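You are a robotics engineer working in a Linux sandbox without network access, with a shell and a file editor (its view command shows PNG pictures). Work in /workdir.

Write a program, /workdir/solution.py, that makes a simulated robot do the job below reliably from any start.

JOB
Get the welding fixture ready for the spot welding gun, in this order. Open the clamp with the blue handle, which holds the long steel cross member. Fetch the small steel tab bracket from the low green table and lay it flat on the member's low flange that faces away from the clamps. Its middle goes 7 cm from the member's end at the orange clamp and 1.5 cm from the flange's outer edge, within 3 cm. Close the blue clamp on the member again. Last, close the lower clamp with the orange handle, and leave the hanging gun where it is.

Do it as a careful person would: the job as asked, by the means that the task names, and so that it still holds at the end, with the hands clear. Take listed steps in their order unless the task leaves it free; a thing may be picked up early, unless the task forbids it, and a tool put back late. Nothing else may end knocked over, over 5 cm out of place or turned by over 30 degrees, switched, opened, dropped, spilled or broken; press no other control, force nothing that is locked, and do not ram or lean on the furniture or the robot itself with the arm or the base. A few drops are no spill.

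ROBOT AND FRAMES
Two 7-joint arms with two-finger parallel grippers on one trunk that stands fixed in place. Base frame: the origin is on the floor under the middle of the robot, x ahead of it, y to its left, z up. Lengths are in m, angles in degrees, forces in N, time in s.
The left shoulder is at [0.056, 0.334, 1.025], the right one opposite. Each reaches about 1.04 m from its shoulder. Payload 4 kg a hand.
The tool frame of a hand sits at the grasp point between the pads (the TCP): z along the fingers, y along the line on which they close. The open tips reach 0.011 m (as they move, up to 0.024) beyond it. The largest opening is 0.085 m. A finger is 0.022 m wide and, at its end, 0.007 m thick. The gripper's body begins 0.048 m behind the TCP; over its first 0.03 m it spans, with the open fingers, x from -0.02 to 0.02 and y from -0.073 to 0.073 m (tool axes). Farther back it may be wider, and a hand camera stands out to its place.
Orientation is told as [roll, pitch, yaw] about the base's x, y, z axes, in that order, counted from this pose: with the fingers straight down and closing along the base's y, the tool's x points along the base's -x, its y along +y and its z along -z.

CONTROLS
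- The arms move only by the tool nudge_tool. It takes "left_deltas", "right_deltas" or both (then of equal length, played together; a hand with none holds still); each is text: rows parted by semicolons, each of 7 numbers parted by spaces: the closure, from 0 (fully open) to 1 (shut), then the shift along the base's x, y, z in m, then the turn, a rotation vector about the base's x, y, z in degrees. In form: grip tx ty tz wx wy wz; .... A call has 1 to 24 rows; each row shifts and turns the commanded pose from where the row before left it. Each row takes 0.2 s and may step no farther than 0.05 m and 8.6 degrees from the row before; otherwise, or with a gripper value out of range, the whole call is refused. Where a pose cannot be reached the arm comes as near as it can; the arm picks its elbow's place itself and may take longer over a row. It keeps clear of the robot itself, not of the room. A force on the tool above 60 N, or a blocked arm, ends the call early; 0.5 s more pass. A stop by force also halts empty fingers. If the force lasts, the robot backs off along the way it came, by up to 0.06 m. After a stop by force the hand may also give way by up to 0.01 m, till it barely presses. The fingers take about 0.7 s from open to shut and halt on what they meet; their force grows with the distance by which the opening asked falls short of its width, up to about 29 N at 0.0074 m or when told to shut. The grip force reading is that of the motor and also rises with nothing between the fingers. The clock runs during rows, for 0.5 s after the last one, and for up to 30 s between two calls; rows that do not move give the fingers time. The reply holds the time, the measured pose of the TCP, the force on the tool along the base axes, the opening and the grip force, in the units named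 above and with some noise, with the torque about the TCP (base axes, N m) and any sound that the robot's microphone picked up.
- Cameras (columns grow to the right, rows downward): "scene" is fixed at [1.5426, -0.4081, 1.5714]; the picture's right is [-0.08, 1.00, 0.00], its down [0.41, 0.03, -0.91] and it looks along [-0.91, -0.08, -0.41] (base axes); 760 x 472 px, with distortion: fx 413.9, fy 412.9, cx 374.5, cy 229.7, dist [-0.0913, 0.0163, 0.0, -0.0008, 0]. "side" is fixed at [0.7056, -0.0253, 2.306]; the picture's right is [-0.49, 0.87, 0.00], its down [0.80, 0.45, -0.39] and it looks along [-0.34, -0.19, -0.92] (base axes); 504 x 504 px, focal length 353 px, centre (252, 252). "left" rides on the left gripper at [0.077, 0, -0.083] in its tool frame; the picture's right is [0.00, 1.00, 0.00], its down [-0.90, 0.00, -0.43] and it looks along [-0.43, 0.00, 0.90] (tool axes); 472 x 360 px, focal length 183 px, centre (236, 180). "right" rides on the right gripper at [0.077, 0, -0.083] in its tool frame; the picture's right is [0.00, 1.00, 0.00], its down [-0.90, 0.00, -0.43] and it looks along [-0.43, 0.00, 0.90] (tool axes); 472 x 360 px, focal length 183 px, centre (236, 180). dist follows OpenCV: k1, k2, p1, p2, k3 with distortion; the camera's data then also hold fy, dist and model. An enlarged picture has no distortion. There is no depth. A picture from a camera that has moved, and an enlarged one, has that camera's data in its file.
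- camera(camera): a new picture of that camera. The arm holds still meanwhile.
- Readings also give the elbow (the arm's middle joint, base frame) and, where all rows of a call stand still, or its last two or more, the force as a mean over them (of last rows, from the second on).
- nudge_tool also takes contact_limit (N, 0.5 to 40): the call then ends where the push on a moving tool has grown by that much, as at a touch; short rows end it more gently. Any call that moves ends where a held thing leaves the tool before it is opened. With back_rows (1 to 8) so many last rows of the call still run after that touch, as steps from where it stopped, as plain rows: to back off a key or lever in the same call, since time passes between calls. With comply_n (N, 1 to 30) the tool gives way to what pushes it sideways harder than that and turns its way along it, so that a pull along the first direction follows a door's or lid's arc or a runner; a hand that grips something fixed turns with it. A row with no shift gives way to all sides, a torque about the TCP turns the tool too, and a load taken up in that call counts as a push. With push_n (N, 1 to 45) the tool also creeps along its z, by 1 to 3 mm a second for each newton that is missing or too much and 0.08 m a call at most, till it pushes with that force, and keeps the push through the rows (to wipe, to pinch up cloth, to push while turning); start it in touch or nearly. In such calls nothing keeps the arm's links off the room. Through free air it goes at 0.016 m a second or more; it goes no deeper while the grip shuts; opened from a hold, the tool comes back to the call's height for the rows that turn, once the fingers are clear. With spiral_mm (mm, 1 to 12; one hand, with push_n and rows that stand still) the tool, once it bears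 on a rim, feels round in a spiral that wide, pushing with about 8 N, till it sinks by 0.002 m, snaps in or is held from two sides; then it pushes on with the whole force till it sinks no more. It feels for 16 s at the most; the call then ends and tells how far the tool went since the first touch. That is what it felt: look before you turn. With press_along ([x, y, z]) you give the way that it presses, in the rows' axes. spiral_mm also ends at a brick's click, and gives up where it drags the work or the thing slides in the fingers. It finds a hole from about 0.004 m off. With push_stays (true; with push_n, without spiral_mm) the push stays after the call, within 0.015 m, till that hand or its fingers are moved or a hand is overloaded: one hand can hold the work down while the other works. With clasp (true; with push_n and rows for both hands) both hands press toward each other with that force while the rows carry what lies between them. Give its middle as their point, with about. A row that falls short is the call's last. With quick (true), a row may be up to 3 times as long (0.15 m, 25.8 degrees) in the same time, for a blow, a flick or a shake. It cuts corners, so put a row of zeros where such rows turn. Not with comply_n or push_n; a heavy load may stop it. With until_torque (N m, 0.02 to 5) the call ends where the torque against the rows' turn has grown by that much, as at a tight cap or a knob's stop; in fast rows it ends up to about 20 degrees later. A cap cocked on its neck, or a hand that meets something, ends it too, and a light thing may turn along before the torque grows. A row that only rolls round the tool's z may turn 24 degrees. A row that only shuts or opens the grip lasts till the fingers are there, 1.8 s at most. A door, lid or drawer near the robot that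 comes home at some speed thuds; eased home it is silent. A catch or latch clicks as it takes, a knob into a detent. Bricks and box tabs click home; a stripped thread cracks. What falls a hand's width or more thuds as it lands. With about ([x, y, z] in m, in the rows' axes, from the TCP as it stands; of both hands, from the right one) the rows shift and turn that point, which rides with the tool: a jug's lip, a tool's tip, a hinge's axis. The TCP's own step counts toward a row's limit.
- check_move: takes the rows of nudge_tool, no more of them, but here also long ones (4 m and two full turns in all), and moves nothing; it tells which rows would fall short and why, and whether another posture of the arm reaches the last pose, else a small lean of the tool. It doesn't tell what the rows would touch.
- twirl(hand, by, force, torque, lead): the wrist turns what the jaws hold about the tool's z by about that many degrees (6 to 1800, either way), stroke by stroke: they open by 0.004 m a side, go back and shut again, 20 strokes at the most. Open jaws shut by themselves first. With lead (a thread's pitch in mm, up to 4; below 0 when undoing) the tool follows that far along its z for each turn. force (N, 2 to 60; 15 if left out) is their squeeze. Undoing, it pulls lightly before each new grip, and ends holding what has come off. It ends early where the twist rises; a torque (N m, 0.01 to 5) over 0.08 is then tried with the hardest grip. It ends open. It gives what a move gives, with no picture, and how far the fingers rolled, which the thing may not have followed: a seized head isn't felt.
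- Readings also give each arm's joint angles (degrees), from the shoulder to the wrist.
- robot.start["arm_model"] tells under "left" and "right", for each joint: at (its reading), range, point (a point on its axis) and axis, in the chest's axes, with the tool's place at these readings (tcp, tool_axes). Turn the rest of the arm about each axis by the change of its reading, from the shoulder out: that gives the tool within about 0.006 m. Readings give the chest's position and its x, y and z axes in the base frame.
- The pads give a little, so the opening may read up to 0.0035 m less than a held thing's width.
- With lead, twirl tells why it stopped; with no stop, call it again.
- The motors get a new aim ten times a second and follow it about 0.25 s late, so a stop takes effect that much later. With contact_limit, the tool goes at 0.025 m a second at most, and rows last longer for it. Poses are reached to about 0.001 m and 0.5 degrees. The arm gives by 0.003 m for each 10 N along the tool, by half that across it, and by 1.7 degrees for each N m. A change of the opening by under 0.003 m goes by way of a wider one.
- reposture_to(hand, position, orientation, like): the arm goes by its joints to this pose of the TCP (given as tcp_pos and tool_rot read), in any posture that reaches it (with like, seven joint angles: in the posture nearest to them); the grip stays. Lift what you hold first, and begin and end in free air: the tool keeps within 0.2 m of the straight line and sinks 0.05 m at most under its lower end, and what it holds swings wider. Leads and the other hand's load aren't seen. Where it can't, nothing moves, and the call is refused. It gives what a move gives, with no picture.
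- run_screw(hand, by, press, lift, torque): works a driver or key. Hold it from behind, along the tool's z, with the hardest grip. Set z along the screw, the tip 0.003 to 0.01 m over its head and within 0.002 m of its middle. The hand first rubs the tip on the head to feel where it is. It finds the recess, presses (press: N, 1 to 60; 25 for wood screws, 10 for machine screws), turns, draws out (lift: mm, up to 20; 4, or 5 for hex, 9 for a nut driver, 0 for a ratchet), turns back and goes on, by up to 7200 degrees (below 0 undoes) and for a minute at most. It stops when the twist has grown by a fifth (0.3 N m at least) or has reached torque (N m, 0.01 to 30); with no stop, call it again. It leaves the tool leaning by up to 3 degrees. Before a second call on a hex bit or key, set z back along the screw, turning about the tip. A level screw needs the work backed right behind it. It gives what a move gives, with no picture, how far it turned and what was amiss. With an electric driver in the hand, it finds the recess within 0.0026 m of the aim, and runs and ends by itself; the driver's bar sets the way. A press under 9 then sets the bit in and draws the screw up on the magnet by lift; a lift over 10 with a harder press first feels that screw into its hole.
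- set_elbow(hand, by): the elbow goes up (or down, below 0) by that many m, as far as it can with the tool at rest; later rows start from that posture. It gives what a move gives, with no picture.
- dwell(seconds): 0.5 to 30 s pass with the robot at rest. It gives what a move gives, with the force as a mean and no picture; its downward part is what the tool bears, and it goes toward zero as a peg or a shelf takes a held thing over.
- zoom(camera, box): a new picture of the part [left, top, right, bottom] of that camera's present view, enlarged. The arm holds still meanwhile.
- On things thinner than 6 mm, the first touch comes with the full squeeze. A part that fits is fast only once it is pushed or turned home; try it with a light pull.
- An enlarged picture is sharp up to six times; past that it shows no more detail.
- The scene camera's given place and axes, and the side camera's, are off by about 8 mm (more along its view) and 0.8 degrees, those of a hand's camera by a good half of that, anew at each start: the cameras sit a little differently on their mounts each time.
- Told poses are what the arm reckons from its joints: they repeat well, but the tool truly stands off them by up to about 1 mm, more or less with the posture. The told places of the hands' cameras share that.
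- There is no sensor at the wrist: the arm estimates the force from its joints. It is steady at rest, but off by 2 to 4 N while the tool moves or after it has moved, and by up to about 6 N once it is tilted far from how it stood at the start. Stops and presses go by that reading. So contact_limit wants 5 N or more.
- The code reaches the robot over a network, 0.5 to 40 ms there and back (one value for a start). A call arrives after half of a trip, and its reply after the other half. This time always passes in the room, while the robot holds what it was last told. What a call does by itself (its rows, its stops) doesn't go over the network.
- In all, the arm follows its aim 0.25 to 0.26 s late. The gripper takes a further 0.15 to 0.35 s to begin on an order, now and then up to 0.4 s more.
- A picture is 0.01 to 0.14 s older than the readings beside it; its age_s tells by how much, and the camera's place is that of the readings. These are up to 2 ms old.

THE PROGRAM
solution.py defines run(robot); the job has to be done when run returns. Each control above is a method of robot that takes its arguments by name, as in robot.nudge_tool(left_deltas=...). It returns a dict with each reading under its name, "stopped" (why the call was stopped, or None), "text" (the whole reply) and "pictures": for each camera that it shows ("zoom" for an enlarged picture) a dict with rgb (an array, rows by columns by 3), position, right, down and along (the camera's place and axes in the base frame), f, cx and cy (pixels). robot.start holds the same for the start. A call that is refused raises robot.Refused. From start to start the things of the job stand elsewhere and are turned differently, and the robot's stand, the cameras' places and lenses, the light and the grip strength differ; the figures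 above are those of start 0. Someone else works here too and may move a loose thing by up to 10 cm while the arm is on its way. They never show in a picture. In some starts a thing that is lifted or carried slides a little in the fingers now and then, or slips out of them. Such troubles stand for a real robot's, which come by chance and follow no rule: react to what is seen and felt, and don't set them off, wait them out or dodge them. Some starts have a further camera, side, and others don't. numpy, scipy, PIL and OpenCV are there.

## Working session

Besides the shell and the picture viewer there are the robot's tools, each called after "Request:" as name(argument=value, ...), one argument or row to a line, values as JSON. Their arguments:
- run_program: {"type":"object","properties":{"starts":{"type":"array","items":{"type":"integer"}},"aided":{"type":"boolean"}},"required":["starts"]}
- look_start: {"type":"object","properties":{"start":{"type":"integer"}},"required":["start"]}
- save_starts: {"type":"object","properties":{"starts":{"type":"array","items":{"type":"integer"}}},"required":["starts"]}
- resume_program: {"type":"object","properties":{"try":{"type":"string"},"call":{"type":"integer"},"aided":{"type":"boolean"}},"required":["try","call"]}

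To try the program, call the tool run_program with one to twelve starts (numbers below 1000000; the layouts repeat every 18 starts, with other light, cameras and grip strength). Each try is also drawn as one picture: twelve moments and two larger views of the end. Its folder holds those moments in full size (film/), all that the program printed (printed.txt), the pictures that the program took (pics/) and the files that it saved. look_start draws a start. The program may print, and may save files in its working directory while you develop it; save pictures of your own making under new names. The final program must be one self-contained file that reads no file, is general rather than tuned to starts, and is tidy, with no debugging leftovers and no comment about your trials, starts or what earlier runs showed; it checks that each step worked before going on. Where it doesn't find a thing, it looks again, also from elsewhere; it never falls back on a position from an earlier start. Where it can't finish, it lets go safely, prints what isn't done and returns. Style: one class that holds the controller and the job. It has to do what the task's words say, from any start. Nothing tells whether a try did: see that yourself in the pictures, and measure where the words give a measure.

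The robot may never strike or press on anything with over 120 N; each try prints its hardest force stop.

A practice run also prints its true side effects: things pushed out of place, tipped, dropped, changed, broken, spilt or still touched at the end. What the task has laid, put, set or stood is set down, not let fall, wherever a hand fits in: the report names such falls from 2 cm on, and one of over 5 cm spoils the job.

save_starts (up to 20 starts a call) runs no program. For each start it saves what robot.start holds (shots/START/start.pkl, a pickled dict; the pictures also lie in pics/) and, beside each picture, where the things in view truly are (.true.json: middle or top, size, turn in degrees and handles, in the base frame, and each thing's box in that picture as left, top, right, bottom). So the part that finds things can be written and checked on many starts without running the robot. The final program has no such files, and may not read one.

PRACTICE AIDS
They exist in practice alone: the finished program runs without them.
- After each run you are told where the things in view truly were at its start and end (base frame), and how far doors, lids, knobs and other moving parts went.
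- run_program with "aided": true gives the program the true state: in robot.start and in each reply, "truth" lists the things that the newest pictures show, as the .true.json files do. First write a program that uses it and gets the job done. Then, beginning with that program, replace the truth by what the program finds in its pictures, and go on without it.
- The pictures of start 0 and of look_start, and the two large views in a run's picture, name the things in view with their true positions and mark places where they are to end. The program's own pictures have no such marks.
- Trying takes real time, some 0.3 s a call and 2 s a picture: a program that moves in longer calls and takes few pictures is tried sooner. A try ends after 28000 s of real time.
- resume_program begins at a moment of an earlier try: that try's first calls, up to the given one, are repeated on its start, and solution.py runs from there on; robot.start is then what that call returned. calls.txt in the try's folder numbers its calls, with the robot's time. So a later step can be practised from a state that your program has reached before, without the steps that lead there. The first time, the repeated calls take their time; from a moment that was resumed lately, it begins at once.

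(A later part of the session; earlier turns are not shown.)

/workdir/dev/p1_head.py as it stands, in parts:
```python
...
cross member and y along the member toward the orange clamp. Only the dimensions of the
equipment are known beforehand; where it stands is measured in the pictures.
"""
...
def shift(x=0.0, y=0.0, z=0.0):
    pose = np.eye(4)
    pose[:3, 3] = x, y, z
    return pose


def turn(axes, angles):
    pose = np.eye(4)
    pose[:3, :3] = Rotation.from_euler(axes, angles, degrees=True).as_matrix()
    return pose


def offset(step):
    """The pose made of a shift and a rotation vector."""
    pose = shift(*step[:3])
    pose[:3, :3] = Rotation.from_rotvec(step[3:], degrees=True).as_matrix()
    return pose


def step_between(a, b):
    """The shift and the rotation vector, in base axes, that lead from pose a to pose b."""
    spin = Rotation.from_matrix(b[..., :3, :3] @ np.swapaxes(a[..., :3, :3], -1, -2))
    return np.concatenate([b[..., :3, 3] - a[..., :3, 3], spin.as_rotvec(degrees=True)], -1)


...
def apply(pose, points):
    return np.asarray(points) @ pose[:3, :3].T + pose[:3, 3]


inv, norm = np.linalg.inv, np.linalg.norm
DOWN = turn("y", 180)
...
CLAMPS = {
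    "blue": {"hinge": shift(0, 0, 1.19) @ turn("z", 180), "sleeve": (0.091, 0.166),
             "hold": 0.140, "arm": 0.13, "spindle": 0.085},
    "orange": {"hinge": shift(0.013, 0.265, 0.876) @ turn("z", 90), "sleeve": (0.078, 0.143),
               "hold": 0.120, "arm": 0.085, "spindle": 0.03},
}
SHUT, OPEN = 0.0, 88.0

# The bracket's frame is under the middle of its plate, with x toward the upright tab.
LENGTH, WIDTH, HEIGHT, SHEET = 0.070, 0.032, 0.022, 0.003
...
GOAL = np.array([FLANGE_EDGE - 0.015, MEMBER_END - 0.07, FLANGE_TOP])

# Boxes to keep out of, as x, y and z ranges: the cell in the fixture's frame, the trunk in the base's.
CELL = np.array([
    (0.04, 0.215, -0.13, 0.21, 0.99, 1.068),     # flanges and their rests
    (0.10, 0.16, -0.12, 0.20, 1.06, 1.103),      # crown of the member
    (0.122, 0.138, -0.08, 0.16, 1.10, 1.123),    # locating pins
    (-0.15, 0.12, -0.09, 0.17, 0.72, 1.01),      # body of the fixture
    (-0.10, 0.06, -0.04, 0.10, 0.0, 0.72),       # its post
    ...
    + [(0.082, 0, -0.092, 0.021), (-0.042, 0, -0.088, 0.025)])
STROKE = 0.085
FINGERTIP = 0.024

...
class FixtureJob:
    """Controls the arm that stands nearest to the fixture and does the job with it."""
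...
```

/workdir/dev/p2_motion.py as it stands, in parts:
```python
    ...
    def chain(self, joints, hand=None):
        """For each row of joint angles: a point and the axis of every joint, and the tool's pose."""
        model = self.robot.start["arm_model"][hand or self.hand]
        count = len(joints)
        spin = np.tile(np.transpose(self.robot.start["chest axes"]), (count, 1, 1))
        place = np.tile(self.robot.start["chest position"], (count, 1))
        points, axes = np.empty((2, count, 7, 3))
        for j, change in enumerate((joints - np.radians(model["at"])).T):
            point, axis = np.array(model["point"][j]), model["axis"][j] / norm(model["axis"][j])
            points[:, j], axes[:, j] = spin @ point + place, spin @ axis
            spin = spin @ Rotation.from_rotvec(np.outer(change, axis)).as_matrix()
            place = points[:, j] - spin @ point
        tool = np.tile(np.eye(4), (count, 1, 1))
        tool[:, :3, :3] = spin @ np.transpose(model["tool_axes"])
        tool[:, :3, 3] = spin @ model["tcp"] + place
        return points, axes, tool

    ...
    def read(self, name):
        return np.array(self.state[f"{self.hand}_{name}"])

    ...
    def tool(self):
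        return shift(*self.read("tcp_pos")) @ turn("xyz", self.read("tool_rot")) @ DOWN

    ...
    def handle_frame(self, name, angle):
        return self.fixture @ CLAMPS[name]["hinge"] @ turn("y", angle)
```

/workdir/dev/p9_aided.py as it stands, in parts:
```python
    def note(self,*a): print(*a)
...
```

```bash
cd /workdir/dev; python3 - <<'E'
s=open('p1_head.py').read()
s=s.replace('''inv, norm = np''','''def outline(corners, spacing):
    """Points along a polyline, away from its corners, each followed by the line's direction."""
    rows = []
    for a, b in zip(np.array(corners), np.array(corners[1:])):
        count = max(1, round(np.linalg.norm(b - a) / spacing))
        rows += [np.r_[a + (b - a) * (k + 1) / (count + 1), (b - a) / np.linalg.norm(b - a)] for k in range(count)]
    return np.array(rows)


inv, norm = np''')
s=s.replace('''# Boxes to keep''','''# Edges of the member, with the bright steel on their left as seen from above.
MEMBER = np.vstack([
    outline([(0.168, -0.12, 1.068), (0.205, -0.12, 1.068)], 0.008),
    outline([(0.205, -0.12, 1.068), (0.205, 0.20, 1.068)], 0.016),
    outline([(0.205, 0.20, 1.068), (0.168, 0.20, 1.068)], 0.008),
    outline([(0.092, 0.20, 1.068), (0.055, 0.20, 1.068)], 0.008),
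    outline([(0.055, 0.20, 1.068), (0.055, -0.12, 1.068)], 0.016),
    outline([(0.157, 0.20, 1.102), (0.103, 0.20, 1.102)], 0.008),
    outline([(0.103, -0.12, 1.102), (0.157, -0.12, 1.102)], 0.008)])
CROWN = np.vstack([outline([(0.159, -0.12, 1.102), (0.159, 0.20, 1.102)], 0.016),
                   outline([(0.101, 0.20, 1.102), (0.101, -0.12, 1.102)], 0.016)])

# Boxes to keep''')
open('p1_head.py','w').write(s)
E
cat > p3_vision.py <<'E'
    # ---- Pictures ----

    def make_view(self, camera, picture):
        """Adds the camera's pose, a grey image and the masks of the two colours to a picture."""
        pose = shift(*picture["position"])
        pose[:3, :3] = np.transpose([picture[axis] for axis in ("right", "down", "along")])
        rgb = cv2.GaussianBlur(np.asarray(picture["rgb"], np.float32), (0, 0), 0.8)
        neutral = (rgb.min(2) > 0.65 * rgb.max(2)) & (rgb.max(2) < 250)
        cast = rgb[neutral].sum(0) + 1
        hue, saturation, value = cv2.split(cv2.cvtColor(rgb * (cast.mean() / cast), cv2.COLOR_RGB2HSV))
        self.mounts.setdefault(camera, np.zeros(6))
        return dict(picture, camera=camera, pose=pose, grey=rgb.mean(2), angles=dict(self.angles),
                    orange=(abs(hue - 18) < 12) & (saturation > 0.45) & (value > 60),
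                    blue=(abs(hue - 210) < 17) & (saturation > 0.28) & (saturation * value > 11))

    def camera_pose(self, view):
        return view["pose"] @ offset(self.mounts[view["camera"]])

    def project(self, view, points):
        """The pixels of points in the base frame."""
        x, y, z = np.moveaxis(apply(inv(self.camera_pose(view)), points), -1, 0)
        x, y = x / np.maximum(z, 1e-3), y / np.maximum(z, 1e-3)
        if view.get("dist") is not None:
            k1, k2, p1, p2, k3 = view["dist"]
            square = np.minimum(x * x + y * y, 3)
            scale = 1 + square * (k1 + square * (k2 + square * k3)) + 2 * (p1 * y + p2 * x)
            x, y = x * scale + p2 * square, y * scale + p1 * square
        return np.stack([view["f"] * x + view["cx"], view.get("fy", view["f"]) * y + view["cy"]], -1)

    def shoot(self, camera, points=None, margin=15):
        """A new picture, enlarged around the given points."""
        view = self.make_view(camera, self.robot.start["pictures"][camera])
        size = np.array(view["grey"].shape[::-1])
        if points is not None:
            if camera == self.hand:
                view["pose"] = self.tool() @ EYE
            pixels = self.project(view, points)
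            low, high = pixels.min(0) - margin, pixels.max(0) + margin
            extent = size * max(((high - low) / size).max(), 0.18)
            if extent[0] < 0.95 * size[0]:
                corner = np.clip((low + high - extent) / 2, 0, size - extent)
                reply = self.robot.zoom(camera=camera, box=[int(v) for v in (*corner, *corner + extent)])
                return self.make_view(camera, reply["pictures"]["zoom"])
        return self.make_view(camera, self.robot.camera(camera=camera)["pictures"][camera])

    def pixels_per_metre(self, view, point):
        return view["f"] / max(apply(inv(self.camera_pose(view)), point)[2], 0.05)

    def in_sight(self, eye, points):
        """Tells which points no part of the fixture hides from the eye, both in the fixture's frame."""
        boxes = CELL[:9].reshape(-1, 3, 2) + [0.004, -0.004]
        along = (boxes - points[:, None, :, None]) / (eye - points + 1e-9)[:, None, :, None]
        return ~(np.maximum(along.min(3).max(2), 0) < np.minimum(along.max(3).min(2), 1)).any(1)

    def edge_pixels(self, view, poses, edges):
        """For each pose of a thing, the pixels of its edge points and the edges' directions there."""
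        spins = poses[:, :3, :3].transpose(0, 2, 1)
        points = edges[:, :3] @ spins + poses[:, None, :3, 3]
        pixels = self.project(view, points)
        along = self.project(view, points + 0.001 * edges[:, 3:] @ spins) - pixels
        return pixels, along / (norm(along, axis=-1, keepdims=True) + 1e-9)

    def edge_support(self, view, poses, edges, tolerance, contrast):
        """For each pose and edge point, how well (0 to 1) the picture shows an edge running that way."""
        dx, dy = (cv2.Sobel(view["grey"], cv2.CV_32F, k, 1 - k, scale=1 / 8) for k in (1, 0))
        maps = []
        for angle in np.arange(12) * np.pi / 12:
            across = abs(dy * np.cos(angle) - dx * np.sin(angle))
            along = abs(dx * np.cos(angle) + dy * np.sin(angle))
            strength = np.maximum(across - 1.5 * along, 0) / (across + contrast)
            maps.append(ndimage.gaussian_filter(ndimage.maximum_filter(strength, int(tolerance) | 1), tolerance / 2))
        pixels, along = self.edge_pixels(view, poses, edges)
        layer = np.round(np.arctan2(along[..., 1], along[..., 0]) * 12 / np.pi) % 12
        return ndimage.map_coordinates(np.array(maps), [layer, pixels[..., 1], pixels[..., 0]], order=0)

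    def trace_edges(self, view, pose, edges, reach, bright_left):
        """Seeks each edge point within reach pixels; rows of point, normal, found pixel and weight."""
        (pixels,), (along,) = self.edge_pixels(view, pose[None], edges)
        normal = along[:, ::-1] * [1, -1]
        steps = np.arange(-reach - 1, reach + 1.01, 0.25)
        places = (pixels[:, None, None] + steps[:, None, None] * normal[:, None, None]
                  + np.arange(-2, 3)[:, None] * along[:, None, None])
        profile = ndimage.map_coordinates(view["grey"], [places[..., 1], places[..., 0]], order=1, cval=np.nan)
        slope = np.nan_to_num(4 * ndimage.gaussian_filter1d(profile.mean(2), 2.5, order=1, mode="nearest"))
        slope = slope if bright_left else abs(slope)
        best = (slope * np.exp(-0.3 * (steps / reach) ** 2)).argmax(1)
        found = (slope[np.arange(len(edges)), best] > (6 if bright_left else 2)) & (abs(steps[best]) < reach)
        return np.c_[edges[:, :3], normal, pixels + steps[best, None] * normal, np.full(len(edges), 0.7)][found]

    def misfit(self, view, pose, marks):
        """The weighted distances, in pixels, between marks and where the pose puts them."""
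        return ((self.project(view, apply(pose, marks[:, :3])) - marks[:, 5:7]) * marks[:, 3:5]).sum(1) * marks[:, 7]

    # ---- Finding the fixture ----

    def sleeve_points(self, name, angle):
        """Points round both ends of a handle's coloured sleeve."""
        ring = [(SLEEVE_RADIUS * np.cos(a), SLEEVE_RADIUS * np.sin(a), z)
                for z in CLAMPS[name]["sleeve"] for a in np.arange(12) * np.pi / 6]
        return apply(self.handle_frame(name, angle), ring)

    def sleeve_outline(self, view, name, angle):
        return cv2.convexHull(self.project(view, self.sleeve_points(name, angle)).astype(np.float32))

    def handle_marks(self, view, name, reach):
        """Marks from the patch of colour within reach metres that matches a handle's sleeve."""
        middle = self.sleeve_points(name, view["angles"][name]).mean(0)
        moments = cv2.moments(self.sleeve_outline(view, name, view["angles"][name]))
        area = max(moments["m00"], 1.0)
        _, _, stats, centres = cv2.connectedComponentsWithStats(view[name].astype(np.uint8))
        away = centres - [moments["m10"] / area, moments["m01"] / area]
        distance = norm(away, axis=1) / self.pixels_per_metre(view, middle)
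        whole = (stats[:, :2] > 0).all(1) & (stats[:, :2] + stats[:, 2:4] < view["grey"].shape[::-1]).all(1)
        fits = whole & (abs(np.log(stats[:, 4] / area + 1e-9)) < 0.35) & (distance < reach)
        if not fits.any():
            return np.zeros((0, 8))
        pixel = self.project(view, middle) + away[np.where(fits, distance, np.inf).argmin()]
        return np.array([np.r_[apply(inv(self.fixture), middle), normal, pixel, 1.5] for normal in np.eye(2)])

    def member_edges(self, eye):
        """The member's edges that show against the room from an eye in the fixture's frame."""
        edges = MEMBER[self.in_sight(eye, MEMBER[:, :3])]
        beyond = (CROWN[:, 0] - eye[0]) * CROWN[:, 4] > 1.6 * (eye[2] - CROWN[:, 2])
        return np.vstack([edges, CROWN[beyond & self.in_sight(eye, CROWN[:, :3])]])

    def fit_fixture(self, reaches):
        """Fits the fixture's pose and the cameras' mounts to all views kept so far.

        Returns the share of the member's edges and the number of handles that agree in the newest
        view, and the uncertainty of the goal's place.
        """
        cameras = sorted({view["camera"] for view in self.views})
        spread = np.concatenate([np.repeat([0.005, 0.5] if camera in HANDS else [0.01, 0.8], 3) for camera in cameras])

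        def errors(values):
            self.fixture = shift(*values[:3]) @ turn("z", values[3])
            self.mounts.update(zip(cameras, values[4:].reshape(-1, 6).copy()))
            seen = np.concatenate([self.misfit(view, self.fixture, view["marks"]) for view in self.views])
            return np.r_[seen / (1 + (seen * 0.002 / reach) ** 2) ** 0.35, values[2] / 0.005, values[4:] / spread,
                         (values[:4] - first[:4]) / [0.2, 0.2, 0.2, 20]]

        yaw = np.degrees(np.arctan2(self.fixture[1, 0], self.fixture[0, 0]))
        values = first = np.concatenate([self.fixture[:3, 3], [yaw]] + [self.mounts[camera] for camera in cameras])
        view = self.views[-1]
        for reach in reaches:
            handles = np.vstack([self.handle_marks(view, name, 3 * reach) for name in CLAMPS])
            edges = self.member_edges((inv(self.fixture) @ self.camera_pose(view))[:3, 3])
            scale = self.pixels_per_metre(view, apply(self.fixture, GOAL))
            traced = self.trace_edges(view, self.fixture, edges, max(reach * scale, 2.5), True)
            view["marks"] = handles if reach > 0.02 else np.vstack([handles, traced])
            result = optimize.least_squares(errors, values, x_scale=np.r_[0.01, 0.01, 0.01, 1, spread], max_nfev=15)
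            values = result.x
            errors(values)
        lever = np.radians(np.cross([0, 0, 1], self.fixture[:3, :3] @ GOAL))
        effect = np.c_[np.eye(3), lever]
        doubt = np.sqrt(np.trace(effect @ inv(result.jac.T @ result.jac)[:4, :4] @ effect.T))
        agreeing = (abs(self.misfit(view, self.fixture, handles)).reshape(-1, 2).max(1) < 0.008 * scale).sum()
        return (abs(self.misfit(view, self.fixture, traced)) < 1.2).sum() / max(len(edges), 1), agreeing, doubt

    def guess_fixture(self, view):
        """Likely poses of the fixture, best first: each puts the orange handle on an orange patch."""
        def cover(name, heights):
            frames = poses @ CLAMPS[name]["hinge"] @ turn("y", self.angles[name])
            pixels = self.project(view, frames[:, None, :3, 3] + frames[:, None, :3, 2] * np.c_[heights])
            return ndimage.map_coordinates(soft[name], [pixels[..., 1], pixels[..., 0]], order=1).mean(1)

        eye = self.camera_pose(view)
        clamp = CLAMPS["orange"]
        middle = apply(clamp["hinge"] @ turn("y", self.angles["orange"]), (0, 0, np.mean(clamp["sleeve"])))
        lens = np.array([[view["f"], 0, view["cx"]], [0, view.get("fy", view["f"]), view["cy"]], [0, 0, 1]])
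        headings = np.array([turn("z", yaw) @ shift(*-middle) for yaw in range(0, 360, 2)])
        _, _, stats, centres = cv2.connectedComponentsWithStats(view["orange"].astype(np.uint8))
        poses = []
        for area, centre in zip(stats[1:, 4], centres[1:]):
            ray = np.r_[cv2.undistortPoints(centre[None, None], lens, view.get("dist"))[0, 0], 1]
            for depth in np.geomspace(0.15, 3.5, 260):
                point = apply(eye, ray * depth)
                if abs(point[2] - middle[2]) < 0.03 + 0.035 * depth and 4e-4 < area * (depth / view["f"]) ** 2 < 4e-3:
                    poses.append(shift(*point) @ headings)
        if not poses:
            return []
        poses = np.concatenate(poses)
        soft = {name: ndimage.gaussian_filter(view[name].astype(float), 1.5) for name in CLAMPS}
        score = 4 * self.edge_support(view, poses, np.vstack([MEMBER, CROWN])[::2], 2, 12).mean(1)
        for name, clamp in CLAMPS.items():
            low, high = clamp["sleeve"]
            score += cover(name, np.linspace(low + 0.006, high - 0.006, 4)) - cover(name, [low - 0.02, high + 0.02])
        guesses = []
        for _ in range(4):
            guesses.append(poses[score.argmax()])
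            score[norm(poses[:, :3, 3] - guesses[-1][:3, 3], axis=1) < 0.08] = -np.inf
        return guesses

    def landmarks(self):
        return np.vstack([apply(self.fixture, MEMBER[::4, :3])]
                         + [self.sleeve_points(name, angle)[::3] for name, angle in self.angles.items()])

    def spot_fixture(self, view):
        """Tries to find the fixture in one camera's view and confirms it in an enlarged picture."""
        guesses = self.guess_fixture(view)
        if not guesses:
            return False
        camera = view["camera"]
        self.fixture = guesses[0]
        close = self.shoot(camera, self.landmarks(), 20)
        fits = []
        for guess in guesses:
            self.fixture, self.views, self.mounts[camera] = guess, [dict(close)], np.zeros(6)
            share, handles, _ = self.fit_fixture((0.015, 0.008, 0.004, 0.004))
            fits.append((share + 0.25 * handles, self.fixture, self.views, self.mounts[camera]))
        quality, self.fixture, self.views, self.mounts[camera] = max(fits, key=lambda fit: fit[0])
        self.note("spot", camera, [round(f[0], 2) for f in fits])
        if quality < 0.8:
            self.views, self.mounts[camera] = [], np.zeros(6)
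        return bool(self.views)

E
python3 - <<'E'
s=open('p1_head.py').read()
s=s.replace("SHUT, OPEN = 0.0, 88.0\n","SHUT, OPEN = 0.0, 88.0\nSLEEVE_RADIUS = 0.013\n")
s=s.replace("STROKE = 0.085\n","HANDS = (\"left\", \"right\")\nEYE = shift(0.077, 0, -0.083) @ turn(\"y\", -25.5) @ turn(\"z\", 90)\nSTROKE = 0.085\n")
open('p1_head.py','w').write(s)
E
cat p1_head.py p2_motion.py p3_vision.py p9_aided.py > ../solution.py
cat > t6.py <<'E'
from fake import *
from solution import *
class R(Fake):
    def zoom(s,camera,box):
        p=s.start['pictures'][camera];H,W=p['rgb'].shape[:2];k=min(2.0,W/(box[2]-box[0]))
        K=np.array([[p['f'],0,p['cx']],[0,p.get('fy',p['f']),p['cy']],[0,0,1.]]);d=p.get('dist',np.zeros(5))
        c=cv2.undistortPoints(np.array([[[(box[0]+box[2])/2,(box[1]+box[3])/2]]]),K,d)[0,0];f=p['f']*k
        K2=np.array([[f,0,W/2-c[0]*f],[0,f,H/2-c[1]*f],[0,0,1]])
        q={a:p[a] for a in('position','right','down','along')};q.update(f=f,cx=K2[0,2],cy=K2[1,2],rgb=cv2.remap(p['rgb'],*cv2.initUndistortRectifyMap(K,d,None,K2,(W,H),cv2.CV_32F),cv2.INTER_CUBIC))
        return {'pictures':{'zoom':q}}
if __name__=='__main__':
  FixtureJob.note=lambda s,*a: print(' '.join(f'{v:.2f}' for v in a[2]),end=' ')
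  for i in map(int,sys.argv[1:]):
    print(i,end=' ')
    for c in('scene','side'):
        r=R(i);j=FixtureJob(r);t=time.time()
        ok=j.spot_fixture(j.make_view(c,r.start['pictures'][c]))
        if j.fixture is not None:
            e=step_between(r.F@shift(.08,.15),j.fixture@shift(.08,.15));print(int(ok),(e[:2]*1000).round().astype(int),round(e[5],1),end=' | ')
    print(round(time.time()-t,1))
E
OMP_NUM_THREADS=1 python3 t6.py $(seq 0 35)
```

```text
0 1.31 1.31 1.29 1.31 1 [-4  8] -0.6 | 1.47 0.48 0.20 0.20 1 [11 11] 0.1 | 0.5
1 1.01 1.01 0.99 0.92 1 [ -6 -22] 0.7 | 1.22 0.47 0.38 0.47 1 [4 0] 0.0 | 0.5
2 1.20 0.95 0.79 1.20 1 [  5 -15] 0.4 | 1.47 1.47 0.49 0.38 1 [9 5] 0.3 | 0.5
3 1.37 0.80 1.28 0.44 1 [-3 12] 0.1 | 1.49 0.45 0.51 0.46 1 [2 7] 0.3 | 0.8
4 1.41 1.43 1.41 1.43 1 [ 30 -15] 1.3 | 1.47 0.25 0.48 0.17 1 [1 7] -0.1 | 0.5
5 1.06 0.77 1.06 0.79 1 [19 -2] 0.3 | 1.49 1.49 0.28 0.19 1 [ 5 14] 0.2 | 0.6
6 1.16 0.89 0.27 0.49 1 [19 22] -0.7 | 1.50 1.32 0.22 0.20 1 [-6  1] -0.0 | 0.6
7 1.41 1.41 1.35 1.41 1 [-2 19] 0.1 | 1.22 0.20 0.38 0.39 1 [5 0] -0.1 | 0.5
8 1.37 0.48 1.37 1.17 1 [  9 -23] 0.8 | 1.49 0.47 0.17 0.23 1 [10  5] 0.2 | 0.5
9 1.25 1.02 1.25 0.67 1 [ 6 15] 0.8 | 1.43 1.43 0.57 1.43 1 [-2  8] 0.2 | 0.5
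10 1.50 1.50 1.50 1.03 1 [3 4] -0.1 | 1.47 0.38 0.26 0.19 1 [ 2 -1] -0.4 | 0.5
11 1.41 0.54 0.77 1.28 1 [-5  5] -0.1 | 1.49 0.45 0.26 0.22 1 [3 8] 0.4 | 0.5
12 1.21 1.21 1.21 0.71 1 [2 7] 0.1 | 1.45 1.45 1.45 0.48 1 [-1  2] 0.2 | 0.5
13 1.23 1.07 1.28 0.97 1 [12 -8] -0.2 | 1.22 0.39 0.26 0.44 1 [ 4 -2] 0.0 | 0.6
14 1.37 1.37 0.71 0.64 1 [18 -7] -0.3 | 1.22 1.22 0.30 0.23 1 [2 9] -0.4 | 0.5
15 1.41 1.16 1.41 0.82 1 [1 0] -0.0 | 1.22 1.22 0.16 0.36 1 [3 9] -0.4 | 0.6
16 1.16 1.43 1.16 0.76 1 [-9  7] -0.0 | 1.47 0.46 0.26 0.20 1 [9 4] 0.0 | 0.6
17 1.46 1.37 1.46 0.81 1 [-13  17] -1.0 | 1.49 0.57 0.29 0.14 1 [0 0] -0.1 | 0.7
18 1.48 1.07 1.48 0.39 1 [-2  6] 0.2 | 1.47 1.47 0.23 0.57 1 [7 5] -0.3 | 0.5
19 1.41 0.40 1.41 1.17 1 [ 3 10] -1.5 | 1.22 0.93 0.28 0.16 1 [14  9] 0.2 | 0.6
20 1.30 1.08 1.30 0.82 1 [ 23 -16] 0.7 | 1.47 0.67 0.23 0.23 1 [2 8] -0.8 | 0.6
21 1.48 1.48 0.72 0.68 1 [-23  11] -0.2 | 1.49 0.22 0.30 0.37 1 [-3  0] 0.5 | 0.5
22 1.19 1.19 1.19 0.84 1 [1 4] -0.6 | 1.50 1.50 0.22 0.37 1 [-2  8] -0.1 | 0.6
23 1.50 1.50 1.12 1.48 1 [ 8 -8] 1.2 | 1.50 1.50 0.53 0.29 1 [2 2] 0.3 | 0.7
24 0.75 0.86 0.94 1.22 1 [ 12 -17] 0.7 | 1.22 1.22 0.44 0.39 1 [7 0] -0.1 | 0.5
25 1.46 1.01 1.06 0.69 1 [ 6 12] 0.0 | 1.49 0.55 0.22 0.14 1 [4 4] -0.0 | 0.7
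26 1.19 0.85 1.19 1.19 1 [ 7 -1] -0.0 | 1.49 1.49 0.53 0.22 1 [5 8] 0.2 | 0.7
27 1.46 0.92 1.44 0.51 1 [-3  6] -0.1 | 1.43 1.43 1.45 0.46 1 [-3 -7] -0.2 | 0.6
28 1.37 1.37 1.37 1.03 1 [ 2 13] -0.1 | 1.47 1.47 0.42 0.37 1 [1 6] 0.1 | 0.6
29 1.06 1.04 1.06 0.86 1 [8 3] 0.6 | 1.49 1.49 0.39 0.39 1 [-1  3] -0.1 | 0.7
30 1.14 1.14 1.10 1.06 1 [-19  16] -0.4 | 1.47 0.17 0.28 0.32 1 [1 5] 0.2 | 0.6
31 1.45 1.11 0.66 0.50 1 [-4  4] -0.0 | 1.49 0.23 0.45 0.23 1 [ 6 -5] 0.1 | 0.5
32 1.43 1.46 1.45 0.70 1 [-9  4] -0.4 | 1.22 1.22 0.43 0.25 1 [2 7] -0.2 | 0.6
33 1.41 0.82 1.41 0.71 1 [19 -4] 0.0 | 1.46 1.47 0.33 0.20 1 [ 0 11] 0.2 | 0.5
34 1.34 1.11 1.34 0.56 1 [ 10 -10] -0.4 | 1.22 0.68 0.20 0.50 1 [17 -1] 0.5 | 0.5
35 1.02 0.84 0.77 0.33 1 [-10   4] -0.2 | 1.49 0.23 0.38 0.17 1 [-8  3] -0.5 | 0.7
```

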